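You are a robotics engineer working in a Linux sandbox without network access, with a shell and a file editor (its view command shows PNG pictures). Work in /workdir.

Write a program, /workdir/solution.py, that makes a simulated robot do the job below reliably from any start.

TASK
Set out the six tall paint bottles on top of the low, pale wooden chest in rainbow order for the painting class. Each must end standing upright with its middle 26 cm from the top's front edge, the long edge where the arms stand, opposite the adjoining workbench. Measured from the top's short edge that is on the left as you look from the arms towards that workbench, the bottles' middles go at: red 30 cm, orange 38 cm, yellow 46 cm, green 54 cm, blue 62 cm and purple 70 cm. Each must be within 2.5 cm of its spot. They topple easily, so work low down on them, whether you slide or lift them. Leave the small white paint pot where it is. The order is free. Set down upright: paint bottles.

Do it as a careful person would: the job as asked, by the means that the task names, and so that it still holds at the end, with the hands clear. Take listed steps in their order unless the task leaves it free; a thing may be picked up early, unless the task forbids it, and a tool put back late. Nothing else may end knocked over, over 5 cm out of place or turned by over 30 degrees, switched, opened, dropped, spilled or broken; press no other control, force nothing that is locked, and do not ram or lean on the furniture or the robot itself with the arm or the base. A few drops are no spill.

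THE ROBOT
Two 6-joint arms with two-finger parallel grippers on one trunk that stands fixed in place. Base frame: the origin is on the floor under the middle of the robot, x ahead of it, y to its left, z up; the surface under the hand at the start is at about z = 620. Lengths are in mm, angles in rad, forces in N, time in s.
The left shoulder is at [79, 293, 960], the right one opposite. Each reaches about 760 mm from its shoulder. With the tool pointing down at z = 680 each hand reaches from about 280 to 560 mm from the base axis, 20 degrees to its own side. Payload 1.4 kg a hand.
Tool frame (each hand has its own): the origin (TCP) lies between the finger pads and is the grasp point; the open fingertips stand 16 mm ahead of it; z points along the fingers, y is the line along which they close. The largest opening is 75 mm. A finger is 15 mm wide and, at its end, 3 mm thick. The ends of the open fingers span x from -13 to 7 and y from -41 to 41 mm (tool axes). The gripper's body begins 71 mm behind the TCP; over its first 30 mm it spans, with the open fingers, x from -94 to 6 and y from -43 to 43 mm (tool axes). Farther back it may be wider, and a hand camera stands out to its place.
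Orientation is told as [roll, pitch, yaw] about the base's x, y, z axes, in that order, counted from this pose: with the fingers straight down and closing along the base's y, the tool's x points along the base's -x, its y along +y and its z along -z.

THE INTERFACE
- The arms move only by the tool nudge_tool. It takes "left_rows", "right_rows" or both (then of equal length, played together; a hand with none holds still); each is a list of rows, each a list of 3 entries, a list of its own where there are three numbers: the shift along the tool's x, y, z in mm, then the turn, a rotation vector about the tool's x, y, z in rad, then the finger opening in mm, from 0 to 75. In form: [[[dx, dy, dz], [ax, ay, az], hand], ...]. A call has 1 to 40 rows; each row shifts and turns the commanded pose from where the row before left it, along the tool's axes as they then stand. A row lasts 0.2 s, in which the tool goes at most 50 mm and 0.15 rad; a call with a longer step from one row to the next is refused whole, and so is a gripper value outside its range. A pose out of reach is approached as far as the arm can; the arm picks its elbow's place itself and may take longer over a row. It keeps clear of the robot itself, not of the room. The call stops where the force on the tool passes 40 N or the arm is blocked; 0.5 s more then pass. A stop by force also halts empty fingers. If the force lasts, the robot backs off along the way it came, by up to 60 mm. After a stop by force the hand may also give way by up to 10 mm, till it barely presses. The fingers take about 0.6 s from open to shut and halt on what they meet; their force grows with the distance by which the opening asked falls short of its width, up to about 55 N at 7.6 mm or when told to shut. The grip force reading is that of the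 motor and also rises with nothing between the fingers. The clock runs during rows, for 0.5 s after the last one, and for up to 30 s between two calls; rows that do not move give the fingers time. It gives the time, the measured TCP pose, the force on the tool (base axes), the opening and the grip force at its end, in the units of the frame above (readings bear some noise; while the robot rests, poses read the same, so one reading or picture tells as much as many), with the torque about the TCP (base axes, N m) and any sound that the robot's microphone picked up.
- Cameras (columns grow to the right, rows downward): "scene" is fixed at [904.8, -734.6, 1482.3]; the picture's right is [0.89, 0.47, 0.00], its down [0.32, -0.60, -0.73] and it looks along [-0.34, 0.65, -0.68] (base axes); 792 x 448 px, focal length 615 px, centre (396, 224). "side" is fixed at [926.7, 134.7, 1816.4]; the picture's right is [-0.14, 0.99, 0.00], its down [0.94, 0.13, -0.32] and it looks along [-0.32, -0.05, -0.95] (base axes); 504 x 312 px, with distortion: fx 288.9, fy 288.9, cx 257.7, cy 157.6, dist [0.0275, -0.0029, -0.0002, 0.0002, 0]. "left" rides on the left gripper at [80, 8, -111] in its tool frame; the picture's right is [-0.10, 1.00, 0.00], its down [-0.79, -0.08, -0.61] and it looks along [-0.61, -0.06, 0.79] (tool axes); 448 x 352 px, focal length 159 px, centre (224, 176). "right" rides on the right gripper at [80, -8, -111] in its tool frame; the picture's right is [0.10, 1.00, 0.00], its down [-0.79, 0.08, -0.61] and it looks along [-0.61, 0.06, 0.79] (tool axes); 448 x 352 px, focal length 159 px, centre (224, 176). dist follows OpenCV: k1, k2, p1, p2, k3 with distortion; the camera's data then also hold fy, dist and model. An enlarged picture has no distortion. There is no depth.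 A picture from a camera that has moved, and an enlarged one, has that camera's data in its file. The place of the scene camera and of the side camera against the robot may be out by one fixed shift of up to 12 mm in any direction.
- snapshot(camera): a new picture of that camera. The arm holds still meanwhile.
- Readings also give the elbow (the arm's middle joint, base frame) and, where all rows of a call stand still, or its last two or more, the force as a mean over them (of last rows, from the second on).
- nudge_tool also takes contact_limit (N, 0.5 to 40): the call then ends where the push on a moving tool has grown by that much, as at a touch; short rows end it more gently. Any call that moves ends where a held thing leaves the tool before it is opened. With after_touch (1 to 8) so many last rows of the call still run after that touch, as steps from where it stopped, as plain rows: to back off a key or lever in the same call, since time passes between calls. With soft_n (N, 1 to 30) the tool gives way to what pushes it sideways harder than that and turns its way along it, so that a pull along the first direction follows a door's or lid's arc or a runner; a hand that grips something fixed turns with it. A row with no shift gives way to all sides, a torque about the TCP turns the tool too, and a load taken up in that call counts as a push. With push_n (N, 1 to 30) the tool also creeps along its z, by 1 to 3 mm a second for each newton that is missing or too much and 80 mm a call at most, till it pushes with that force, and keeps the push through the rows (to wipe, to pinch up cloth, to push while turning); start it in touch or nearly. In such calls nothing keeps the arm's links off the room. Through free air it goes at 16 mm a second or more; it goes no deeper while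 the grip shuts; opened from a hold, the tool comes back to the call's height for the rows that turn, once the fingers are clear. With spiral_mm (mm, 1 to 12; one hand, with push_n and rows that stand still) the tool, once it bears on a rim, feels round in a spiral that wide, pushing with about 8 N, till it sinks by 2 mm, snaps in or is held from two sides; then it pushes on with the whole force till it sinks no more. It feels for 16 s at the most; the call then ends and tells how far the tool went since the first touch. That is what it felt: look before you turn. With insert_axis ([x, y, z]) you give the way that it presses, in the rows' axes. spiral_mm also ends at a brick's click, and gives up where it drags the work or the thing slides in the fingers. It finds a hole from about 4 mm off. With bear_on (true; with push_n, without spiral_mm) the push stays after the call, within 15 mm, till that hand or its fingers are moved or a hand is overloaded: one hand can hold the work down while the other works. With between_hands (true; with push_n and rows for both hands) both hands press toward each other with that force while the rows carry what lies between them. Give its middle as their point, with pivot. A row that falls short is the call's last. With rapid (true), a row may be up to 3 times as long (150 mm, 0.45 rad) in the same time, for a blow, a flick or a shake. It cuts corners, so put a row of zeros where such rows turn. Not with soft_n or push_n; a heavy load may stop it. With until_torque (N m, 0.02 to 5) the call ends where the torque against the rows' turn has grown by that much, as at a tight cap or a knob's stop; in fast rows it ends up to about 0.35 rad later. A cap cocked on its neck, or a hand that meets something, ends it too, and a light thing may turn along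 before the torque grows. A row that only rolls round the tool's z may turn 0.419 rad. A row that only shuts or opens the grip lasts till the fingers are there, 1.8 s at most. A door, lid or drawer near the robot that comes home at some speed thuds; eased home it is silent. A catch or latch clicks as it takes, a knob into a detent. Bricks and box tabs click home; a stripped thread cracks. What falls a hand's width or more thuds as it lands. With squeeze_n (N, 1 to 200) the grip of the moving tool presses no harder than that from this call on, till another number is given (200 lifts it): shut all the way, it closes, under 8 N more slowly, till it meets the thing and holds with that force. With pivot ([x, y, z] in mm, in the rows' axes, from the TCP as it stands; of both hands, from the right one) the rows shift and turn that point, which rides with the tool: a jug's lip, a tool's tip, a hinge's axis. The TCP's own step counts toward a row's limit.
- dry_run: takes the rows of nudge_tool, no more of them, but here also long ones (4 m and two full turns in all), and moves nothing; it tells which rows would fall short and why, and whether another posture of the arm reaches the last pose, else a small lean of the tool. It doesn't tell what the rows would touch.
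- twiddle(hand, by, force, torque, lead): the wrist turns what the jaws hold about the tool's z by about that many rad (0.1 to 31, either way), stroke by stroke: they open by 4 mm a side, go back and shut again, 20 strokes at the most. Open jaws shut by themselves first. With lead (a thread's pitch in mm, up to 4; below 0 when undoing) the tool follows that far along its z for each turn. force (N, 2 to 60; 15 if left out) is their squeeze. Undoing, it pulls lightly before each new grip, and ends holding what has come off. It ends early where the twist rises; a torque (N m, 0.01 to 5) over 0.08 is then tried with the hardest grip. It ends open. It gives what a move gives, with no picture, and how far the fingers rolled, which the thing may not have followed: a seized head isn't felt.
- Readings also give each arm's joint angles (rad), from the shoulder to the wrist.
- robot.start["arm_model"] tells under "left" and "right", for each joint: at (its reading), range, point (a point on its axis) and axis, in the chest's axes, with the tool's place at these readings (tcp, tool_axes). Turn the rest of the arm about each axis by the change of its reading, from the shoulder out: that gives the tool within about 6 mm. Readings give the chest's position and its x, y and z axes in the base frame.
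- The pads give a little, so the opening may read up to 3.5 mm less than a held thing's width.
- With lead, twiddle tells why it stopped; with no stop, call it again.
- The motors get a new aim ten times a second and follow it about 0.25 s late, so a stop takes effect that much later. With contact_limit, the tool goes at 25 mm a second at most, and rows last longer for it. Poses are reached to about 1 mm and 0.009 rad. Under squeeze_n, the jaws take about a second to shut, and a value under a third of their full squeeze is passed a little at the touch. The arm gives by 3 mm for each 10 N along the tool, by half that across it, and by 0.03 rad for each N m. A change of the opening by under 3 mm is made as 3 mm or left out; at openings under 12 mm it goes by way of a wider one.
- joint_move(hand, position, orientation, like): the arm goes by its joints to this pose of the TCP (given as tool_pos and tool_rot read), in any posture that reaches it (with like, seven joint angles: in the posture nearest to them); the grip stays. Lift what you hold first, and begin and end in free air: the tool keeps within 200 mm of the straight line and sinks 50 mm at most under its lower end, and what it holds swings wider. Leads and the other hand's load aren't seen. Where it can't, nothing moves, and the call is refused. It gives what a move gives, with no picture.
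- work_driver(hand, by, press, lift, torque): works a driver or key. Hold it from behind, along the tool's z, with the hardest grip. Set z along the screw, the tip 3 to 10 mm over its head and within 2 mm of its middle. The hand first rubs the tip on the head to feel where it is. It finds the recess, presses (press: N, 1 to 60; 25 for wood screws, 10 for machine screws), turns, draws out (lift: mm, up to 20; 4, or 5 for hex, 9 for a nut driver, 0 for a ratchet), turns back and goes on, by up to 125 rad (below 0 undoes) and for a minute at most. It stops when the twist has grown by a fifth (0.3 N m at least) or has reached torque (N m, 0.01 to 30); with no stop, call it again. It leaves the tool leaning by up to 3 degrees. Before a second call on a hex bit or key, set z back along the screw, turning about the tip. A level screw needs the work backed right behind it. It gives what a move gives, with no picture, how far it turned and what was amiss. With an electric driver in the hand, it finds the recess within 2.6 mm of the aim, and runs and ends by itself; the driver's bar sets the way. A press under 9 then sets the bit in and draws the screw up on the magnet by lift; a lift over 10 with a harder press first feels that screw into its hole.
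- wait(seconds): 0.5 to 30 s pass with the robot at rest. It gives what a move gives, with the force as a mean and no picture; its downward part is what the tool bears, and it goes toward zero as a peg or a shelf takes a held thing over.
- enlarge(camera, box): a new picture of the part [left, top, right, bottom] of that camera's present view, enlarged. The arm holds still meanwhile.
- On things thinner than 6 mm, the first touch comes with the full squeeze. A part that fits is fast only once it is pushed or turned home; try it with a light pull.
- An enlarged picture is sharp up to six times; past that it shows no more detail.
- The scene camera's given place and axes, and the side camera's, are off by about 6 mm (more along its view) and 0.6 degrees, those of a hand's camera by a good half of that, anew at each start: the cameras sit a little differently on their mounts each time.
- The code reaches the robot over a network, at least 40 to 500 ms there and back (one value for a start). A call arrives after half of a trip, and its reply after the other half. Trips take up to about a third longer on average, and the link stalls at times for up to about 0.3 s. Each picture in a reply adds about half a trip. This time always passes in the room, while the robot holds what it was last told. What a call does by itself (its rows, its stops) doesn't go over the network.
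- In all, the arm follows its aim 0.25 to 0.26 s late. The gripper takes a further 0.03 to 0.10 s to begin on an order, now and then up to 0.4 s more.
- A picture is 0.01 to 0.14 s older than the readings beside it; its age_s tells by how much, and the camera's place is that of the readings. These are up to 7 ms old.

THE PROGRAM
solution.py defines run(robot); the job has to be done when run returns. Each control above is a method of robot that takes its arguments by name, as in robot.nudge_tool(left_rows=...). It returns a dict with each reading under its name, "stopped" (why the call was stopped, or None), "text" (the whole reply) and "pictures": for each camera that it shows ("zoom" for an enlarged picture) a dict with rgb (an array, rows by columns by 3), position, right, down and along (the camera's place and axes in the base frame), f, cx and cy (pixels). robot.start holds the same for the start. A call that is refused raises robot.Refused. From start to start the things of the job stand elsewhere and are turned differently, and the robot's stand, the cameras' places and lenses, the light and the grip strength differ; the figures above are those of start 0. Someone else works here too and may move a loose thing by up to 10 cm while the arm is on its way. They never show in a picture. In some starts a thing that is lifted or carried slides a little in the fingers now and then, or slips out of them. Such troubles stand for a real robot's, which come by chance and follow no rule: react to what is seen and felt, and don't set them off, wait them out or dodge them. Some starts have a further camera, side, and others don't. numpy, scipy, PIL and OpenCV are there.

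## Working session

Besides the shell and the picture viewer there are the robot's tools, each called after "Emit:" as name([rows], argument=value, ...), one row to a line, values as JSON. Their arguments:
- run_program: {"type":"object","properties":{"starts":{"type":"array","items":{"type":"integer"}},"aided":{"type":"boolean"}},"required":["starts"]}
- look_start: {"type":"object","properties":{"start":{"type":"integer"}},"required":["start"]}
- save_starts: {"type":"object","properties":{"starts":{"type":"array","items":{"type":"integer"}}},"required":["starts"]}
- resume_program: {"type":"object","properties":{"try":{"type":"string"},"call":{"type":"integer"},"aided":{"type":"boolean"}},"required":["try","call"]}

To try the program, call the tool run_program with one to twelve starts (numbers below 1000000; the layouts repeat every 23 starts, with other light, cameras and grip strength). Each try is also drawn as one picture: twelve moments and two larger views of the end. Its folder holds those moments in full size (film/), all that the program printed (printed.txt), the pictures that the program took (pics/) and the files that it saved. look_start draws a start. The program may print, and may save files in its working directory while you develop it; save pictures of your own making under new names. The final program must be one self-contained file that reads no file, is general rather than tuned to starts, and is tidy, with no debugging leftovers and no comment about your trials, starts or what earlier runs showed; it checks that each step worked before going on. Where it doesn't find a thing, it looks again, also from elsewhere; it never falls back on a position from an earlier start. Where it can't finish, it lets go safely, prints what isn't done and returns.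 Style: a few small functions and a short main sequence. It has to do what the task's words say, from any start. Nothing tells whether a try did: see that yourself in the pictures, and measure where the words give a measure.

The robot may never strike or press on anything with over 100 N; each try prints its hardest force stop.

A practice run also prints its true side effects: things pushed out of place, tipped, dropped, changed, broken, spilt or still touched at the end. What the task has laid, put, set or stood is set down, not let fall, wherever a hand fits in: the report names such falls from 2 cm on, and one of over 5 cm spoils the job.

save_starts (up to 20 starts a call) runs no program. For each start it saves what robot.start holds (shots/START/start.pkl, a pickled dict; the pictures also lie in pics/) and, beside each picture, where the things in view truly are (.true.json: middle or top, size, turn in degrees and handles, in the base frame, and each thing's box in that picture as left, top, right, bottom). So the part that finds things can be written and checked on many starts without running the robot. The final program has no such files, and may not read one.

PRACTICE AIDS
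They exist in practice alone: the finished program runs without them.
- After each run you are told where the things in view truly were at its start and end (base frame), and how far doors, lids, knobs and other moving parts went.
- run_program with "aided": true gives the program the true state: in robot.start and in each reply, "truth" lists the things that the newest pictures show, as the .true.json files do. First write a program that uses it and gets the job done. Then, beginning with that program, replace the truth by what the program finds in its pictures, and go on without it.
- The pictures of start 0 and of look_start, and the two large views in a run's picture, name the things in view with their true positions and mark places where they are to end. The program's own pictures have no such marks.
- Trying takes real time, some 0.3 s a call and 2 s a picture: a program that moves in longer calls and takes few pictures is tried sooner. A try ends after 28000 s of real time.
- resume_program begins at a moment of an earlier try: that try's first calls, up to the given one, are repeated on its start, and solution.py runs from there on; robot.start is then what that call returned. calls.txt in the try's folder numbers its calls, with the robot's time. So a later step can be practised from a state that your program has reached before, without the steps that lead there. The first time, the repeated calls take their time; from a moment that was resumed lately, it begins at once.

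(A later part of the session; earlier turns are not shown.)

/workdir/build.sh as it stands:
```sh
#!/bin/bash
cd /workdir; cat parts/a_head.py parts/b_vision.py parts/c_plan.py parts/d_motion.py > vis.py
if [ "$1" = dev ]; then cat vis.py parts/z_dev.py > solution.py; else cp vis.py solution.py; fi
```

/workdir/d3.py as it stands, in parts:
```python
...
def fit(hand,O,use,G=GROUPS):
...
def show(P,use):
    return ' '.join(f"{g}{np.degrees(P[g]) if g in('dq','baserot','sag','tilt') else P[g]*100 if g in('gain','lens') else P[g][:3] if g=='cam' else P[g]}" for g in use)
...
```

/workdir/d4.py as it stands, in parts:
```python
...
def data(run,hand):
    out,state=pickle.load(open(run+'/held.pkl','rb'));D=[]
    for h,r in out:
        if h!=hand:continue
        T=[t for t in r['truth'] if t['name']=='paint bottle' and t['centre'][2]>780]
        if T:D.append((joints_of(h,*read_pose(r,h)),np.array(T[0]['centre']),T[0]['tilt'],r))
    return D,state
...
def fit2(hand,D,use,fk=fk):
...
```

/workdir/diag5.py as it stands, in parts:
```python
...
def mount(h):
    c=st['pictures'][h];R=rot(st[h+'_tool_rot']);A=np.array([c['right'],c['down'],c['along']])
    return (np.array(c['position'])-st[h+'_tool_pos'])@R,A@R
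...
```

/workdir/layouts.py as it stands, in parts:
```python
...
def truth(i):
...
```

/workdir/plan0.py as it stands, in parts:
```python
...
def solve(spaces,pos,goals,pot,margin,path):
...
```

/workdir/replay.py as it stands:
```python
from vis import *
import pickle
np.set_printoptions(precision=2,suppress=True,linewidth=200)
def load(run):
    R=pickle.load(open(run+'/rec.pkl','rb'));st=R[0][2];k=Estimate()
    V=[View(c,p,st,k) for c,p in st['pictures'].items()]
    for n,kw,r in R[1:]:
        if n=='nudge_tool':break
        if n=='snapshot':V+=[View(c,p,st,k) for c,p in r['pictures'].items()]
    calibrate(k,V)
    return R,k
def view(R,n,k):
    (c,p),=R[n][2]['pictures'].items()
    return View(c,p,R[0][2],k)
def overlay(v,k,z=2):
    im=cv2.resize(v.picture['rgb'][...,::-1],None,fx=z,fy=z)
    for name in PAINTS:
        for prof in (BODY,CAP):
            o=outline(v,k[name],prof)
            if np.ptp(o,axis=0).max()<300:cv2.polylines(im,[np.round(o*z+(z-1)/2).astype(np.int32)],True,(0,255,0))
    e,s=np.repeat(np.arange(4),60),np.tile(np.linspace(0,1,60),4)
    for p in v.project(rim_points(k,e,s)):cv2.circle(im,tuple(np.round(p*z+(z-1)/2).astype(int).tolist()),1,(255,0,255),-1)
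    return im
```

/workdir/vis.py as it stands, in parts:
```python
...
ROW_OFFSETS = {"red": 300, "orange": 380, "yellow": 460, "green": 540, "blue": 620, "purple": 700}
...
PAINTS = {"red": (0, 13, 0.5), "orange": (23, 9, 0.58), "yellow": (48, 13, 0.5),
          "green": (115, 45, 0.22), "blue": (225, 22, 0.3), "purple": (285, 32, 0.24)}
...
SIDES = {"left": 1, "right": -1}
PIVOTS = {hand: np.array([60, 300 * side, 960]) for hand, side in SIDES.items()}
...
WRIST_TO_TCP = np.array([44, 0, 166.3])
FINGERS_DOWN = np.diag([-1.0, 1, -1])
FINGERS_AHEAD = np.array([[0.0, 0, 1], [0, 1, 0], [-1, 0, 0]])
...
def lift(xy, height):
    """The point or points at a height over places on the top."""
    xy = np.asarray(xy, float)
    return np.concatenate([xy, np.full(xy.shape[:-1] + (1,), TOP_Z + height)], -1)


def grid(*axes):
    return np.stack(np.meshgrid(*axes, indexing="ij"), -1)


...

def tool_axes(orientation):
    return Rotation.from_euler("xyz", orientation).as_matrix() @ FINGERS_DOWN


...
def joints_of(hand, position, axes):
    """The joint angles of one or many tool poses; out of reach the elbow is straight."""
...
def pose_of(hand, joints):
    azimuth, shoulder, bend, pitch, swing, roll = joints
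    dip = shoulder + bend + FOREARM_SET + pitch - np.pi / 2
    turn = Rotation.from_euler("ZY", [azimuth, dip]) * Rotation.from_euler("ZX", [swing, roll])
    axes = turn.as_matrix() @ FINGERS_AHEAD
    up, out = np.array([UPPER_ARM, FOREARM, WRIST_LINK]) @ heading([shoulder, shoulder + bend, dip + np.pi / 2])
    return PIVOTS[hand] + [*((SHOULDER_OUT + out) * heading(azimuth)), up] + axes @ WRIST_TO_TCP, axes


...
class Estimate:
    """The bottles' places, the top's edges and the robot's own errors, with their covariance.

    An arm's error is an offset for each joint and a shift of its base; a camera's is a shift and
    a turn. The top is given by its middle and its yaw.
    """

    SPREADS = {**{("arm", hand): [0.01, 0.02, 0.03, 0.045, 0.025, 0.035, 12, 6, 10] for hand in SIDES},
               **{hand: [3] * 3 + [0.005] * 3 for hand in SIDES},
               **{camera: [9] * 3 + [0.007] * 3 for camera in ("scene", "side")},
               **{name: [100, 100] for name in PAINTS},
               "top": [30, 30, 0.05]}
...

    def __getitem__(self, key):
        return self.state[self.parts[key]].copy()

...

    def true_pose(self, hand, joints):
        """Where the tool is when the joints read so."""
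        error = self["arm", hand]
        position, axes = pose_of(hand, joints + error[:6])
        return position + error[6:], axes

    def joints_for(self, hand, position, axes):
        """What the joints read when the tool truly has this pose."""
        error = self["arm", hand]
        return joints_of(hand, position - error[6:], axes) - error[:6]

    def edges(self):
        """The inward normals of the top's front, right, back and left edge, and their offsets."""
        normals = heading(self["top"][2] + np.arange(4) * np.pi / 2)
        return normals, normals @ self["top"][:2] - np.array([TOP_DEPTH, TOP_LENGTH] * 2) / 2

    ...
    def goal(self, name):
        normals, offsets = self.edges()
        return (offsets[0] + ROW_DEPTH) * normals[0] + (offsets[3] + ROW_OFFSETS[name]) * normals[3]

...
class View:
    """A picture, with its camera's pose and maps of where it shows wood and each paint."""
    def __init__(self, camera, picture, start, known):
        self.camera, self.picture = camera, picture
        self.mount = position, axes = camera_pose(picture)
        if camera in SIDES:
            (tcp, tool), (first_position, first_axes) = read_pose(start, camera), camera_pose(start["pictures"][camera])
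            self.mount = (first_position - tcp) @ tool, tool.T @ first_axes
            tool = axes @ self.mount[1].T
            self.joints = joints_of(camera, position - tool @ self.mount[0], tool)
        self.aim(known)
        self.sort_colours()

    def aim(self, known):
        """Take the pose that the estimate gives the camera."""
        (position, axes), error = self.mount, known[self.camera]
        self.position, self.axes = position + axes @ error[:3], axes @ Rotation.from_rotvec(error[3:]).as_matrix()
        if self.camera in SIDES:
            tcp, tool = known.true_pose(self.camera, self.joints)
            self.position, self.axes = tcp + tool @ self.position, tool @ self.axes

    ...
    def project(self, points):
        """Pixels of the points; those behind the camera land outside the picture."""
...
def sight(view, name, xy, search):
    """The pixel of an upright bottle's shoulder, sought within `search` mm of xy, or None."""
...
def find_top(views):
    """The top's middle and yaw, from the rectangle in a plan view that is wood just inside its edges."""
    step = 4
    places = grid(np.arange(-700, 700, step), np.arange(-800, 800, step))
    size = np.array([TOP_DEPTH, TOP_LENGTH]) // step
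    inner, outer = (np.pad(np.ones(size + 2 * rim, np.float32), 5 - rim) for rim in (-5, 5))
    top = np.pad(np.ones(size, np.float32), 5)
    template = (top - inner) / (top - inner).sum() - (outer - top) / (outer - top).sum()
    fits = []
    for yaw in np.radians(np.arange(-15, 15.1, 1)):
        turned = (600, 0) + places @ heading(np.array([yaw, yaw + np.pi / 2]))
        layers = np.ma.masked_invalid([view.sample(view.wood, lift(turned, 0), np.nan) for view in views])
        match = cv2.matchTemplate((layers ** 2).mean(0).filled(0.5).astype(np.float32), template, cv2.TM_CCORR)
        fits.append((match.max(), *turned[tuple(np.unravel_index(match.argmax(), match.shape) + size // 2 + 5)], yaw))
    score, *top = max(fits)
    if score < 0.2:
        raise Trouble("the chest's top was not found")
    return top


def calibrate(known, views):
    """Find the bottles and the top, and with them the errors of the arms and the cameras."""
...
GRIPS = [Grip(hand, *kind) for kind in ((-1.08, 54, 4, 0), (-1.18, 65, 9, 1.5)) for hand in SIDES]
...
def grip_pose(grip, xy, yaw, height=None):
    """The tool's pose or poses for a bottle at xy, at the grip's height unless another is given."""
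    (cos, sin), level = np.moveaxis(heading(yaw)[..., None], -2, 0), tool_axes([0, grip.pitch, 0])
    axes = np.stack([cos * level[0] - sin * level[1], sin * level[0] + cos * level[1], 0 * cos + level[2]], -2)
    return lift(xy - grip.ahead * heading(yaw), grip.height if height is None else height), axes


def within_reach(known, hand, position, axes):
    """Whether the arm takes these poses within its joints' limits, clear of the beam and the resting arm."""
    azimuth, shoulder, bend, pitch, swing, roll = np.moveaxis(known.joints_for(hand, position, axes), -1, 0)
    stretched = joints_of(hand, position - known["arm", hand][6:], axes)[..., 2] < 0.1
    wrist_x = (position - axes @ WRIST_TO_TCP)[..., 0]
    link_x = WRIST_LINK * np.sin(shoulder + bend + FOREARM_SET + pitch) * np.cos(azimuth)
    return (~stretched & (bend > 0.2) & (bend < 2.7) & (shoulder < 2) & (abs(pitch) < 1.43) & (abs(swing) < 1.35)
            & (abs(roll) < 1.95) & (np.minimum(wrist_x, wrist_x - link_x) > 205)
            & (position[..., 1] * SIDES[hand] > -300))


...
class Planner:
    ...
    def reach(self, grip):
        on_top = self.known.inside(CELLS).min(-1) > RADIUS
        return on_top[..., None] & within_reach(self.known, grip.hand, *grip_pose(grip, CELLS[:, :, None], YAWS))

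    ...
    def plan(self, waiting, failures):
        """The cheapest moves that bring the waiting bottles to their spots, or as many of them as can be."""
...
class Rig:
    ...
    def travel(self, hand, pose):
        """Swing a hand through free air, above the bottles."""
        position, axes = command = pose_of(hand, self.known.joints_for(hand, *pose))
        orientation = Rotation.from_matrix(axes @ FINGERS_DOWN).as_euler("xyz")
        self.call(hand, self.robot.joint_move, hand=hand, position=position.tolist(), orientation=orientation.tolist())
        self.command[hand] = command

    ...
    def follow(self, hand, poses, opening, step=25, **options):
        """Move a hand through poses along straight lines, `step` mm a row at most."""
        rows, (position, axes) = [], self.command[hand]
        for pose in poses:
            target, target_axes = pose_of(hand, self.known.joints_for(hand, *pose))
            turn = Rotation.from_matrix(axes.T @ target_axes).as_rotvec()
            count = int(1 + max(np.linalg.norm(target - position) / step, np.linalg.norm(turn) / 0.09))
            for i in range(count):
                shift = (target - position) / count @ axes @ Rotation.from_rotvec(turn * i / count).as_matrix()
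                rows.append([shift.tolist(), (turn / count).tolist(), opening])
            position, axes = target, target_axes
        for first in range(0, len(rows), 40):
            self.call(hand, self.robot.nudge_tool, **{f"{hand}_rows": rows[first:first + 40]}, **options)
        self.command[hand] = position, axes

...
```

```bash
cd /workdir && cat > d1.py <<'EOF'
from replay import *
R,k=load('runs/010_start13')
ims=[]
for n,h,hn in ((52,'right',55),(53,'right',55),(107,'left',110),(108,'left',110),(356,'right',359),(357,'right',359)):
    v=view(R,n,k);q=view(R,hn,k).joints;z=8 if v.camera=='side' else 5
    im=overlay(v,k,z)
    for (p,A),col in ((k.true_pose(h,q),(0,0,255)),(pose_of(h,q),(255,255,0))):
        for t in ((0,39,16),(0,-39,16),(80,8*SIDES[h],-111)):
            u=v.project(p+A@t)*z+(z-1)/2;cv2.circle(im,tuple(u.round().astype(int).tolist()),4,col,-1)
    c=(v.project(p+A@(20,0,-40))*z).astype(int);im=np.pad(im,((300,300),(300,300),(0,0)));ims.append(im[c[1]+50:c[1]+550,c[0]+50:c[0]+550])
cv2.imwrite('m0.png',np.vstack([np.hstack(ims[0::2]),np.hstack(ims[1::2])]))
EOF
python d1.py
```

```text
(no output)
```

View /workdir/m0.png

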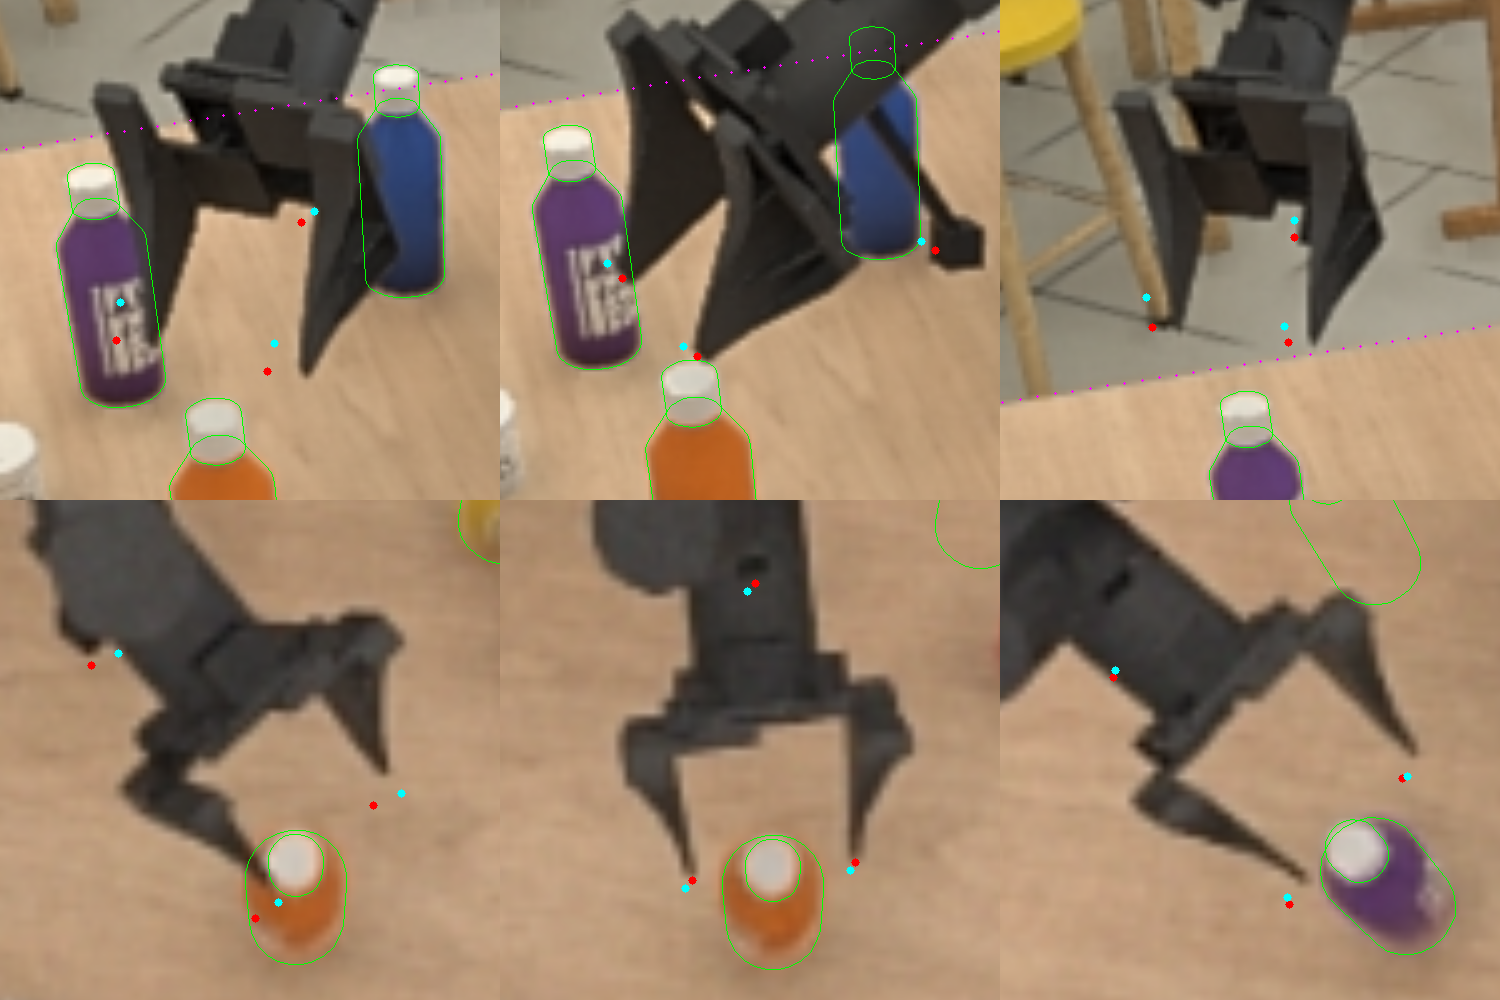

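```bash
cd /workdir; cat > d10.py <<'EOF'
import d3,d4
from d4 import *
fk0=d3.fk
def jac(hand,q):
    p,M=pose_of(hand,q);J=[]
    for u in np.eye(6)*1e-4:
        p2,M2=pose_of(hand,q+u);W=M2@M.T;J.append(np.r_[p2-p,(W[2,1]-W[1,2])/2,(W[0,2]-W[2,0])/2,(W[1,0]-W[0,1])/2]/1e-4)
    return np.array(J).T
JC={}
def make(lam,cap,norm,w=300,total=False):
    def fk(hand,q,P):
        key=(hand,q.tobytes())
        if key not in JC:JC[key]=jac(hand,q)
        W=np.array([1,1,1,w,w,w]);J=JC[key]*W[:,None]
        p,M=pose_of(hand,q+P['dq'])
        e=np.r_[P['base']+np.cross(P['baserot'],p-PIVOTS[hand]),P['baserot']]*W
        d=J.T@np.linalg.solve(J@J.T+lam**2*np.eye(6),e)
        d=d*min(1,cap/max(np.linalg.norm(d,norm),1e-9))
        return pose_of(hand,q+P['dq']+d)
    return fk
if __name__=='__main__':
  HD=[(h,data(r,h)[0]) for r,h in (('runs/012_start10','left'),('runs/012_start21','right'))]
  O=pickle.load(open('runs/012_start13/obs_right.pkl','rb'))+pickle.load(open('runs/010_start13/obs_right.pkl','rb'))[7:]
  for name,f in [('rigid',fk0)]+[(a,make(*a)) for a in [(0,9,2),(10,9,2),(20,9,2),(40,9,2),(0,.1,np.inf),(0,.13,np.inf),(0,.16,np.inf),(0,.15,2),(0,.2,2),(10,.1,np.inf)]]:
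    out=[]
    for h,D in HD:
        P,r=fit2(h,D,['off','dq','base','baserot'],f);out.append(r.std(0))
    d3.fk=f;use=['dq','cam','base','baserot'];P,c=fit('right',O,use)
    print(name,*out,round(c),show(P,use),flush=True)
EOF
time python d10.py
```

```text
rigid [0.98 1.09 0.85] [0.87 1.11 0.71] 500 dq[-0.02  1.64 -3.16  7.35  2.02  0.25] cam[ 5.72 10.85 -2.38] base[ 17.85  -7.05 -16.14] baserot[-0.15 -0.4  -0.01]
(0, 9, 2) [0.89 1.09 0.79] [0.74 1.08 0.7 ] 423 dq[ 0.43  1.02 -1.83  6.72  2.06  0.3 ] cam[ 6.8   5.89 -4.29] base[26.3  -5.97 -8.59] baserot[-0.36 -0.31 -0.33]
(10, 9, 2) [0.88 1.09 0.79] [0.74 1.08 0.7 ] 436 dq[ 0.46  1.13 -2.01  6.81  2.06  0.3 ] cam[ 6.84  6.33 -4.12] base[25.71 -6.18 -8.99] baserot[-0.35 -0.33 -0.38]
(20, 9, 2) [0.86 1.1  0.78] [0.73 1.09 0.7 ] 467 dq[ 0.49  1.47 -2.51  7.03  2.04  0.3 ] cam[ 6.68  7.71 -3.55] base[ 23.66  -6.71 -10.25] baserot[-0.3  -0.41 -0.43]
(40, 9, 2) [0.85 1.16 0.77] [0.76 1.12 0.71] 528 dq[ 0.5   2.27 -3.37  7.23  1.98  0.31] cam[ 5.5  10.56 -2.25] base[ 18.74  -7.38 -11.86] baserot[-0.16 -0.62 -0.48]
(0, 0.1, inf) [1.03 1.19 0.7 ] [0.72 1.07 0.74] 230 dq[ 0.63  1.52 -0.21  4.82  2.01 -0.  ] cam[-0.7   9.62 -0.22] base[17.01 -1.29 -7.17] baserot[-0.05 -1.3  -1.29]
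(0, 0.13, inf) [0.84 1.07 0.63] [0.62 1.06 0.72] 201 dq[0.97 1.32 0.32 4.47 2.01 0.05] cam[ 0.03  8.54 -1.07] base[19.63 -1.68 -4.6 ] baserot[-0.07 -1.19 -1.58]
(0, 0.16, inf) [0.79 1.04 0.63] [0.67 1.07 0.72] 188 dq[1.25 1.12 0.82 4.15 2.02 0.08] cam[ 0.75  7.45 -1.92] base[22.24 -1.93 -2.12] baserot[-0.1  -1.06 -1.81]
(0, 0.15, 2) [0.89 1.1  0.64] [0.62 1.06 0.72] 204 dq[0.86 1.36 0.21 4.58 2.01 0.04] cam[ 0.14  8.85 -0.83] base[19.37 -2.18 -5.44] baserot[-0.04 -1.23 -1.44]
(0, 0.2, 2) [0.8  1.04 0.64] [0.68 1.07 0.72] 186 dq[1.27 1.1  0.85 4.16 2.01 0.08] cam[ 1.14  7.48 -1.92] base[22.79 -2.68 -2.13] baserot[-0.06 -1.06 -1.79]
(10, 0.1, inf) [1.03 1.16 0.7 ] [0.7  1.06 0.74] 233 dq[ 0.7   1.53 -0.2   4.81  2.01  0.01] cam[-0.6   9.55 -0.26] base[17.19 -1.39 -6.91] baserot[-0.06 -1.3  -1.35]
real	0m45.086s
user	1m0.885s
sys	0m0.040s
```

```bash
cd /workdir; cat > d5.py <<'EOF'
from d10 import *
import glob
H={};f=make(0,.15,np.inf)
for run in sorted(glob.glob('runs/011_*')+glob.glob('runs/012_*')):
    for hand in SIDES:
        try:D,state=data(run,hand)
        except FileNotFoundError:continue
        if len(D)<30 or run.endswith('t13'):continue
        use=['off','dq','base','baserot'];P,r=fit2(hand,D,use,f);s=SIDES[hand];H[run,hand]=P
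        pts=grid([250,350,450.],np.array([0,150,300.])*s,[700,850.]).reshape(-1,3);pts=pts[joints_of(hand,pts,FINGERS_DOWN)[:,2]>.8]
        E=np.array([f(hand,joints_of(hand,p,FINGERS_DOWN),P)[0]-p for p in pts])
        print(run[9:],hand[0],r.std(0).round(1),show(P,use[1:]),'| down',E.mean(0).round(1),E.std(0).round(1))
pickle.dump(H,open('heldfits.pkl','wb'))
X=np.array([np.r_[np.degrees(P['dq']),P['base'],np.degrees(P['baserot'])] for P in H.values()]);print(X.mean(0),X.std(0),sep='\n')
EOF
python d5.py
```

```text
start0 l [0.5 0.8 0.4] dq[ 0.53  1.31  0.23 -1.26  0.29 -0.35] base[-5.36 -2.32  1.75] baserot[ 0.07 -1.24 -0.53] | down [-1.3 -1.5 -0.9] [0.5 1.  1.4]
start0 r [0.6 1.  0.5] dq[-1.01  1.06 -0.66  0.31 -0.83 -0.75] base[-2.24  3.07 -0.58] baserot[-0.04 -0.43  1.33] | down [-0.8  1.7 -2.5] [0.5 0.6 1.1]
start22 l [0.4 0.9 0.4] dq[ 0.51  1.11 -0.39 -0.83  0.37 -0.61] base[-6.06 -0.07  1.08] baserot[-0.06 -0.79 -0.56] | down [-1.  -0.9 -0.5] [0.3 1.  0.8]
start22 r [0.6 0.9 0.6] dq[-0.94  1.47  0.09  1.08 -0.94 -0.54] base[ 3.38  0.45 -0.44] baserot[ 0.08 -1.24  1.23] | down [-0.7 -4.2 -1.9] [1.6 2.8 1.4]
start10 l [0.8 1.  0.6] dq[-0.75  1.77 -0.05  3.89  0.58  0.22] base[14.42 -1.3  -1.06] baserot[-0.28 -1.48  0.91] | down [ 0.8  7.4 -0.2] [3.4 6.3 1.5]
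start10 r [0.7 0.9 0.5] dq[ 0.52  1.71  0.15 -0.46  0.23 -0.53] base[-2.19 -0.22  1.58] baserot[ 0.01 -1.48 -0.54] | down [-1.4 -1.7 -1.2] [0.6 1.8 1.6]
start14 l [0.6 0.8 0.5] dq[ 0.18  1.29  0.09 -2.44  1.65 -0.1 ] base[-10.25  -1.92   3.47] baserot[-0.12 -1.02 -0.63] | down [-1.3 -2.3 -0.3] [0.5 2.2 1. ]
start14 r [0.6 0.9 0.5] dq[ 0.8   1.01  0.24 -0.37 -0.48  0.28] base[-1.39  0.42  1.21] baserot[ 0.02 -0.81 -0.64] | down [-1.5 -0.8 -1.3] [0.7 1.1 1.1]
start21 l [0.7 0.9 0.6] dq[-0.2   1.51  0.08  0.56 -1.31  0.13] base[ 1.94 -0.05  2.02] baserot[ 0.05 -1.18  0.62] | down [-1.3  1.4 -0.1] [0.9 2.8 1.4]
start21 r [0.6 1.1 0.7] dq[-0.23  0.59  0.2   3.42 -0.82 -0.89] base[13.6   0.15 -2.5 ] baserot[-0.21 -0.53  0.42] | down [ 0.  -8.6 -1.7] [2.6 5.1 1.4]
start3 l [0.7 0.9 0.6] dq[-1.14  1.54 -0.06  1.81  3.56 -0.18] base[ 6.3  -5.76 -0.72] baserot[-0.1  -1.43  0.28] | down [ 2.   2.9 -1.2] [2.9 3.  2.1]
start3 r [0.6 1.  0.6] dq[ 0.81  1.21  0.53 -1.03 -0.85  0.06] base[-2.75  0.96  2.59] baserot[ 0.01 -1.02 -0.53] | down [-1.9 -0.8 -1.3] [0.9 1.2 1.4]
start8 l [0.6 0.9 0.5] dq[ 1.26  1.09 -0.11 -0.41 -1.64 -0.44] base[-3.04  1.35  1.86] baserot[ 0.09 -0.81 -0.74] | down [-1.7 -0.   0.2] [0.4 1.1 0.8]
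start8 r [0.6 0.9 0.5] dq[ 1.16  0.82  0.52 -1.18  0.91  0.7 ] base[-3.61  0.19  2.25] baserot[-0.04 -0.69 -1.35] | down [-2.6  1.7 -0.9] [0.6 0.9 0.9]
[ 0.11  1.25  0.06  0.22  0.05 -0.22  0.2  -0.36  0.89 -0.04 -1.01 -0.05]
[0.79 0.32 0.3  1.74 1.32 0.43 6.86 1.98 1.62 0.11 0.33 0.8 ]
```

```bash
cd /workdir && python - <<'EOF'
p='parts/a_head.py';s=open(p).read()
s=s.replace('''FINGERS_DOWN = np.diag''','''MOST_JOINT_CHANGE = 0.15
FINGERS_DOWN = np.diag''')
s=s.replace('''def tool_axes(orientation):''','''def turned(*vector):
    return cv2.Rodrigues(np.array(vector, float))[0]


def tool_axes(orientation):''')
s=s.replace('''    turn = Rotation.from_euler("ZY", [azimuth, dip]) * Rotation.from_euler("ZX", [swing, roll])
    axes = turn.as_matrix() @ FINGERS_AHEAD
''','''    axes = turned(0, 0, azimuth) @ turned(0, dip, 0) @ turned(0, 0, swing) @ turned(roll, 0, 0) @ FINGERS_AHEAD
''')
a=s.index("    An arm's error is");b=s.index('    def __getitem__')
s=s[:a]+'''    An arm's error is an offset for each joint, and a shift and a turn of its base; a camera's is a
    shift and a turn. The top is given by its middle and its yaw.
    """

    SPREADS = {**{("arm", hand): [0.014, 0.007, 0.006, 0.04, 0.028, 0.04, 9, 3, 2.5, 0.003, 0.007, 0.014]
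                  for hand in SIDES},
               **{hand: [3, 3, 4] + [0.005] * 3 for hand in SIDES},
               **{camera: [9] * 3 + [0.007] * 3 for camera in ("scene", "side")},
               **{name: [100, 100] for name in PAINTS},
               "top": [30, 30, 0.05]}
    USUAL_SAG = [0, 0.022, 0, 0, 0, 0, 0, 0, 1, 0, -0.018, 0]

    def __init__(self):
        ends = np.cumsum([len(spread) for spread in self.SPREADS.values()])
        self.parts = {key: slice(end - len(spread), end) for (key, spread), end in zip(self.SPREADS.items(), ends)}
        self.state = np.zeros(ends[-1])
        self.covariance = np.diag(np.concatenate(list(self.SPREADS.values())) ** 2)
        self.pot = None

'''+s[b:]
a=s.index('    def true_pose');b=s.index('    def edges')
s=s[:a]+'''    def joint_errors(self, hand, joints):
        """What to add to joint readings. The base's error acts through the joints, so it fades at full stretch."""
        offsets, shift, turn = np.split(self["arm", hand] + self.USUAL_SAG, [6, 9])
        position, axes = pose_of(hand, joints)
        slight = turned(*turn / 100)
        moved = PIVOTS[hand] + slight @ (position - PIVOTS[hand]) + shift / 100
        change = 100 * (joints_of(hand, moved, slight @ axes) - joints)
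        return offsets + change / max(1, abs(change).max() / MOST_JOINT_CHANGE)

    def true_pose(self, hand, joints):
        """Where the tool is when the joints read so."""
        return pose_of(hand, joints + self.joint_errors(hand, joints))

    def command_for(self, hand, pose):
        """The pose to ask for, so that the tool truly gets the given one."""
        joints = wanted = joints_of(hand, *pose)
        for _ in range(6):
            joints = wanted - self.joint_errors(hand, joints)
            joints[2] = max(joints[2], 0.08)
        return pose_of(hand, joints)

'''+s[b:]
open(p,'w').write(s)
p='parts/b_vision.py';s=open(p).read()
s=s.replace("axes @ Rotation.from_rotvec(error[3:]).as_matrix()","axes @ turned(*error[3:])")
s=s.replace('''            tool = axes @ self.mount[1].T
''','''            tool = Rotation.from_matrix(axes @ self.mount[1].T).as_matrix()
''')
s=s.replace('''        turned = (600, 0) + places''','''        plan = (600, 0) + places''').replace("lift(turned, 0)","lift(plan, 0)").replace("*turned[tuple(","*plan[tuple(")
open(p,'w').write(s)
p='parts/c_plan.py';s=open(p).read()
a=s.index('def within_reach');b=s.index('    wrist_x =')
s=s[:a]+'''def within_reach(hand, position, axes):
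    """Whether the arm takes these poses within its joints' limits, clear of the beam and the resting arm."""
    azimuth, shoulder, bend, pitch, swing, roll = np.moveaxis(joints_of(hand, position, axes), -1, 0)
'''+s[b:]
s=s.replace("(~stretched & (bend > 0.2)","((bend > 0.2)").replace("within_reach(self.known, ","within_reach(")
open(p,'w').write(s)
p='parts/d_motion.py';s=open(p).read()
s=s.replace("pose_of(hand, self.known.joints_for(hand, *pose))","self.known.command_for(hand, pose)")
s=s.replace("Rotation.from_rotvec(turn * i / count).as_matrix()","turned(*turn * i / count)")
open(p,'w').write(s)
EOF
./build.sh dev; cat > evalcal.py <<'EOF'
import sys,glob,pickle,time
from d10 import make,np,SIDES
from vis import *
from layouts import truth
np.set_printoptions(precision=1,suppress=True,linewidth=200)
H=pickle.load(open('heldfits.pkl','rb'));f=make(0,.15,np.inf)
tags=eval(sys.argv[1]);ALL=[]
for run in sorted(glob.glob('runs/012_*')):
    i=int(run.split('start')[1])
    if (run,'left') not in H:continue
    shots,st=pickle.load(open(run+'/tour.pkl','rb'));k=Estimate();t=time.time()
    V=[View(c,p,st,k) for tg,c,p in shots if (tg in tags or isinstance(tg,str)) and c not in sys.argv[2:]];calibrate(k,V);b,co,pot=truth(i)
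    E=np.array([k[n] for n in PAINTS])-b;m=E.mean(0);G=np.array([k.goal(n)-(co+[260,-o]) for n,o in ROW_OFFSETS.items()]);out=[]
    for h,s in SIDES.items():
        g=[g for g in GRIPS if g.hand==h][0];d=[]
        for x,y in grid(np.arange(300,760,75.),np.arange(-250,400,100.)*s).reshape(-1,2):
            for w in np.radians([-90,-60,-30,0,30])*s:
                pose=grip_pose(g,np.array([x,y]),w)
                if within_reach(h,*pose):
                    q=joints_of(h,*k.command_for(h,pose));d.append(f(h,q,H[run,h])[0]+[*m,0]-pose[0])
        d=np.array(d);ALL.append(d);out+=[h[0],d.mean(0),d.std(0),abs(d).max(0)]
    print(i,'b',np.hypot(*(E-m).T).max().round(1),m,'goal',abs(G-m).max().round(1),*out,round(time.time()-t))
A=np.vstack(ALL);print('ALL',A.mean(0),A.std(0),abs(A).max(0))
EOF
(python evalcal.py "[0,1,2,3,4,15]" > e1.txt &  python evalcal.py "range(16)" > e2.txt; wait); cat e1.txt e2.txt
```

```text
Traceback (most recent call last):
  File "<stdin>", line 13, in <module>
ValueError: substring not found
Traceback (most recent call last):
  File "/workdir/evalcal.py", line 19, in <module>
    if within_reach(h,*pose):
       ~~~~~~~~~~~~^^^^^^^^^
TypeError: within_reach() missing 1 required positional argument: 'axes'
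Traceback (most recent call last):
  File "/workdir/evalcal.py", line 19, in <module>
    if within_reach(h,*pose):
       ~~~~~~~~~~~~^^^^^^^^^
TypeError: within_reach() missing 1 required positional argument: 'axes'
```

```bash
cd /workdir && grep -n "arm's error\|__getitem__\|class Estimate\|def true_pose" parts/*.py; wc -l parts/*
```

```text
parts/b_vision.py:5:class Estimate:
parts/b_vision.py:8:    An arm's error is an offset for each joint and a shift of its base; a camera's is a shift and
parts/b_vision.py:25:    def __getitem__(self, key):
parts/b_vision.py:35:    def true_pose(self, hand, joints):
   90 parts/a_head.py
  312 parts/b_vision.py
  192 parts/c_plan.py
  202 parts/d_motion.py
  197 parts/old_b_vision.txt
   62 parts/z_dev.py
 1055 total
```

```bash
cd /workdir && rm parts/old_b_vision.txt && python - <<'EOF'
p='parts/a_head.py';s=open(p).read()
s=s.replace('''FINGERS_DOWN = np.diag''','''MOST_JOINT_CHANGE = 0.15
FINGERS_DOWN = np.diag''')
s=s.replace('''def tool_axes(orientation):''','''def turned(*vector):
    return cv2.Rodrigues(np.array(vector, float))[0]


def tool_axes(orientation):''')
s=s.replace('''    turn = Rotation.from_euler("ZY", [azimuth, dip]) * Rotation.from_euler("ZX", [swing, roll])
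    axes = turn.as_matrix() @ FINGERS_AHEAD
''','''    axes = turned(0, 0, azimuth) @ turned(0, dip, 0) @ turned(0, 0, swing) @ turned(roll, 0, 0) @ FINGERS_AHEAD
''')
open(p,'w').write(s)
p='parts/b_vision.py';s=open(p).read()
a=s.index("    An arm's error is");b=s.index('    def __getitem__')
s=s[:a]+'''    An arm's error is an offset for each joint, and a shift and a turn of its base; a camera's is a
    shift and a turn. The top is given by its middle and its yaw.
    """

    SPREADS = {**{("arm", hand): [0.014, 0.007, 0.006, 0.04, 0.028, 0.04, 9, 3, 2.5, 0.003, 0.007, 0.014]
                  for hand in SIDES},
               **{hand: [3, 3, 4] + [0.005] * 3 for hand in SIDES},
               **{camera: [9] * 3 + [0.007] * 3 for camera in ("scene", "side")},
               **{name: [100, 100] for name in PAINTS},
               "top": [30, 30, 0.05]}
    USUAL_SAG = [0, 0.022, 0, 0, 0, 0, 0, 0, 1, 0, -0.018, 0]

    def __init__(self):
        ends = np.cumsum([len(spread) for spread in self.SPREADS.values()])
        self.parts = {key: slice(end - len(spread), end) for (key, spread), end in zip(self.SPREADS.items(), ends)}
        self.state = np.zeros(ends[-1])
        self.covariance = np.diag(np.concatenate(list(self.SPREADS.values())) ** 2)
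        self.pot = None

'''+s[b:]
a=s.index('    def true_pose');b=s.index('    def edges')
s=s[:a]+'''    def joint_errors(self, hand, joints):
        """What to add to joint readings. The base's error acts through the joints, so it fades at full stretch."""
        offsets, shift, turn = np.split(self["arm", hand] + self.USUAL_SAG, [6, 9])
        position, axes = pose_of(hand, joints)
        slight = turned(*turn / 100)
        moved = PIVOTS[hand] + slight @ (position - PIVOTS[hand]) + shift / 100
        change = 100 * (joints_of(hand, moved, slight @ axes) - joints)
        return offsets + change / max(1, abs(change).max() / MOST_JOINT_CHANGE)

    def true_pose(self, hand, joints):
        """Where the tool is when the joints read so."""
        return pose_of(hand, joints + self.joint_errors(hand, joints))

    def command_for(self, hand, pose):
        """The pose to ask for, so that the tool truly gets the given one."""
        joints = wanted = joints_of(hand, *pose)
        for _ in range(6):
            joints = wanted - self.joint_errors(hand, joints)
            joints[2] = max(joints[2], 0.08)
        return pose_of(hand, joints)

'''+s[b:]
s=s.replace("axes @ Rotation.from_rotvec(error[3:]).as_matrix()","axes @ turned(*error[3:])")
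s=s.replace('''        turned = (600, 0) + places''','''        plan = (600, 0) + places''').replace("lift(turned, 0)","lift(plan, 0)").replace("*turned[tuple(","*plan[tuple(")
open(p,'w').write(s)
p='parts/c_plan.py';s=open(p).read()
a=s.index('def within_reach');b=s.index('    wrist_x =')
s=s[:a]+'''def within_reach(hand, position, axes):
    """Whether the arm takes these poses within its joints' limits, clear of the beam and the resting arm."""
    azimuth, shoulder, bend, pitch, swing, roll = np.moveaxis(joints_of(hand, position, axes), -1, 0)
'''+s[b:]
s=s.replace("(~stretched & (bend > 0.2)","((bend > 0.2)").replace("within_reach(self.known, ","within_reach(")
open(p,'w').write(s)
p='parts/d_motion.py';s=open(p).read()
s=s.replace("pose_of(hand, self.known.joints_for(hand, *pose))","self.known.command_for(hand, pose)")
s=s.replace("Rotation.from_rotvec(turn * i / count).as_matrix()","turned(*turn * i / count)")
open(p,'w').write(s)
EOF
./build.sh dev; export OMP_NUM_THREADS=1 OPENBLAS_NUM_THREADS=1
(python evalcal.py "[0,1,2,3,4,15]" > e1.txt &  python evalcal.py "range(16)" > e2.txt; wait); cat e1.txt e2.txt
```

```text
10 b 1.6 [-2.9  5.6] goal 2.2 l [-3.2  1.6  1.3] [1.3 1.8 1.4] [8.7 4.7 4.8] r [-4.6  2.6  0.4] [1.6 1.1 0.8] [6.8 6.2 2.8] 9
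14 b 1.3 [-3.3  0.5] goal 2.5 l [-2.4 -0.5  1. ] [1.3 1.5 1.7] [6.3 4.4 6.2] r [-3.6 -2.   0. ] [0.9 0.7 1. ] [4.9 3.3 2.8] 9
21 b 1.6 [-5.6 -2.4] goal 1.6 l [-3.8  1.1  2.2] [1.2 1.  1.4] [5.8 3.2 5.5] r [-1.9 -3.2  1.7] [1.2 0.6 0.8] [6.7 4.8 3.7] 8
3 b 0.7 [2.7 2.7] goal 0.5 l [-1.2 -0.5  2.1] [1.1 0.8 0.6] [4.1 3.5 4.4] r [-3.6 -1.2  1.2] [1.  1.4 1.3] [5.1 3.4 4.4] 8
8 b 2.0 [-5.4 -2.6] goal 0.9 l [-1.3  2.2  2.5] [1.7 1.2 1. ] [6.1 7.9 4.8] r [-1.8  0.   3.8] [1.7 1.5 0.9] [7.5 8.  6.4] 8
ALL [-2.7  0.   1.6] [1.7 2.2 1.5] [8.7 8.  6.4]
10 b 1.4 [2.1 3.5] goal 2.6 l [-1.4  0.8  2.4] [0.9 1.  0.7] [2.8 2.4 3.5] r [-3.8  0.8  0.9] [2.  1.3 0.7] [7.  5.1 3. ] 21
14 b 0.8 [-2.5  1.1] goal 2.2 l [-1.8  0.6  3.5] [1.3 1.6 1.6] [4.4 6.9 6.2] r [-2.8 -1.   2.5] [1.5 1.  0.8] [5.  2.5 4.7] 18
21 b 1.7 [ 4.6 -1.3] goal 1.9 l [-3.  -1.2  4.6] [2.3 1.2 0.7] [6.8 5.6 6.5] r [ 0.3 -1.9  1.8] [1.6 0.7 0.6] [5.3 3.2 3.2] 18
3 b 0.6 [7.1 2.2] goal 0.7 l [-0.2 -1.2  2.9] [2.  0.8 1.1] [9.9 5.2 8.2] r [-3.1  0.   1.7] [1.1 1.3 0.8] [4.9 3.5 3.8] 18
8 b 1.6 [-7.6 -1.3] goal 1.5 l [-1.4  1.9  3.1] [1.8 1.4 0.7] [7.7 9.3 5. ] r [-1.9  0.5  2.9] [2.  1.4 0.7] [9.4 8.3 5. ] 17
ALL [-1.9 -0.1  2.6] [2.1 1.6 1.3] [9.9 9.3 8.2]
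```

```bash
cd /workdir; cat > d1.py <<'EOF'
from replay import *
R,k=load('runs/010_start13')
for h in SIDES:print(h,np.degrees(k['arm',h][:6]),k['arm',h][6:9],np.degrees(k['arm',h][9:]),k[h][:3],np.degrees(k[h][3:]))
ims=[]
for n,name in ((37,'red'),(55,'orange'),(67,'orange'),(80,'orange'),(93,'yellow'),(110,'orange'),(191,'orange'),(326,'green'),(343,'blue'),(359,'purple')):
    v=view(R,n,k);s=sight(v,name,k[name],25);print(n,v.camera,None if s is None else s-v.project(lift(k[name],100)),v.project(lift(k[name],88)),v.position[2])
    ims.append(overlay(v,k,1)[:200,74:374])
cv2.imwrite('m0.png',np.vstack([np.hstack(ims[:5]),np.hstack(ims[5:])]))
EOF
python d1.py
```

```text
left [ 0.05 -0.65  0.32  0.61  0.4   1.28] [ 3.79 -0.32 -3.04] [0.14 0.47 0.04] [ 3.14  1.81 -4.61] [ 0.47 -0.05 -0.09]
right [-0.18 -0.57  0.46  4.72  1.95 -0.04] [23.63 -0.7  -6.3 ] [-0.11  0.14 -0.25] [ 1.33  5.72 -3.05] [-0.05  0.34  0.23]
37 left [ 0.28 -1.58] [206.93  53.54] 785.7695625656311
55 right [-6.61 -1.74] [220.37  38.18] 794.3471932394319
67 right [-10.48  -2.  ] [231.54  39.92] 795.4838495044575
80 right [-8.   -1.39] [218.32  31.7 ] 798.3746306494158
93 left [-0.71 -0.89] [216.05  54.22] 785.602566000855
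110 left [-0.49 -0.17] [211.38  46.56] 789.1676383308908
191 right [ 3.32 -0.03] [229.92  26.96] 785.0849978539213
326 left [3.71 1.26] [214.65  49.01] 787.3673310549499
343 right [ 0.13 -0.12] [235.83  40.56] 796.2024242404511
359 right None [225.79  25.3 ] 802.3182201611511
```

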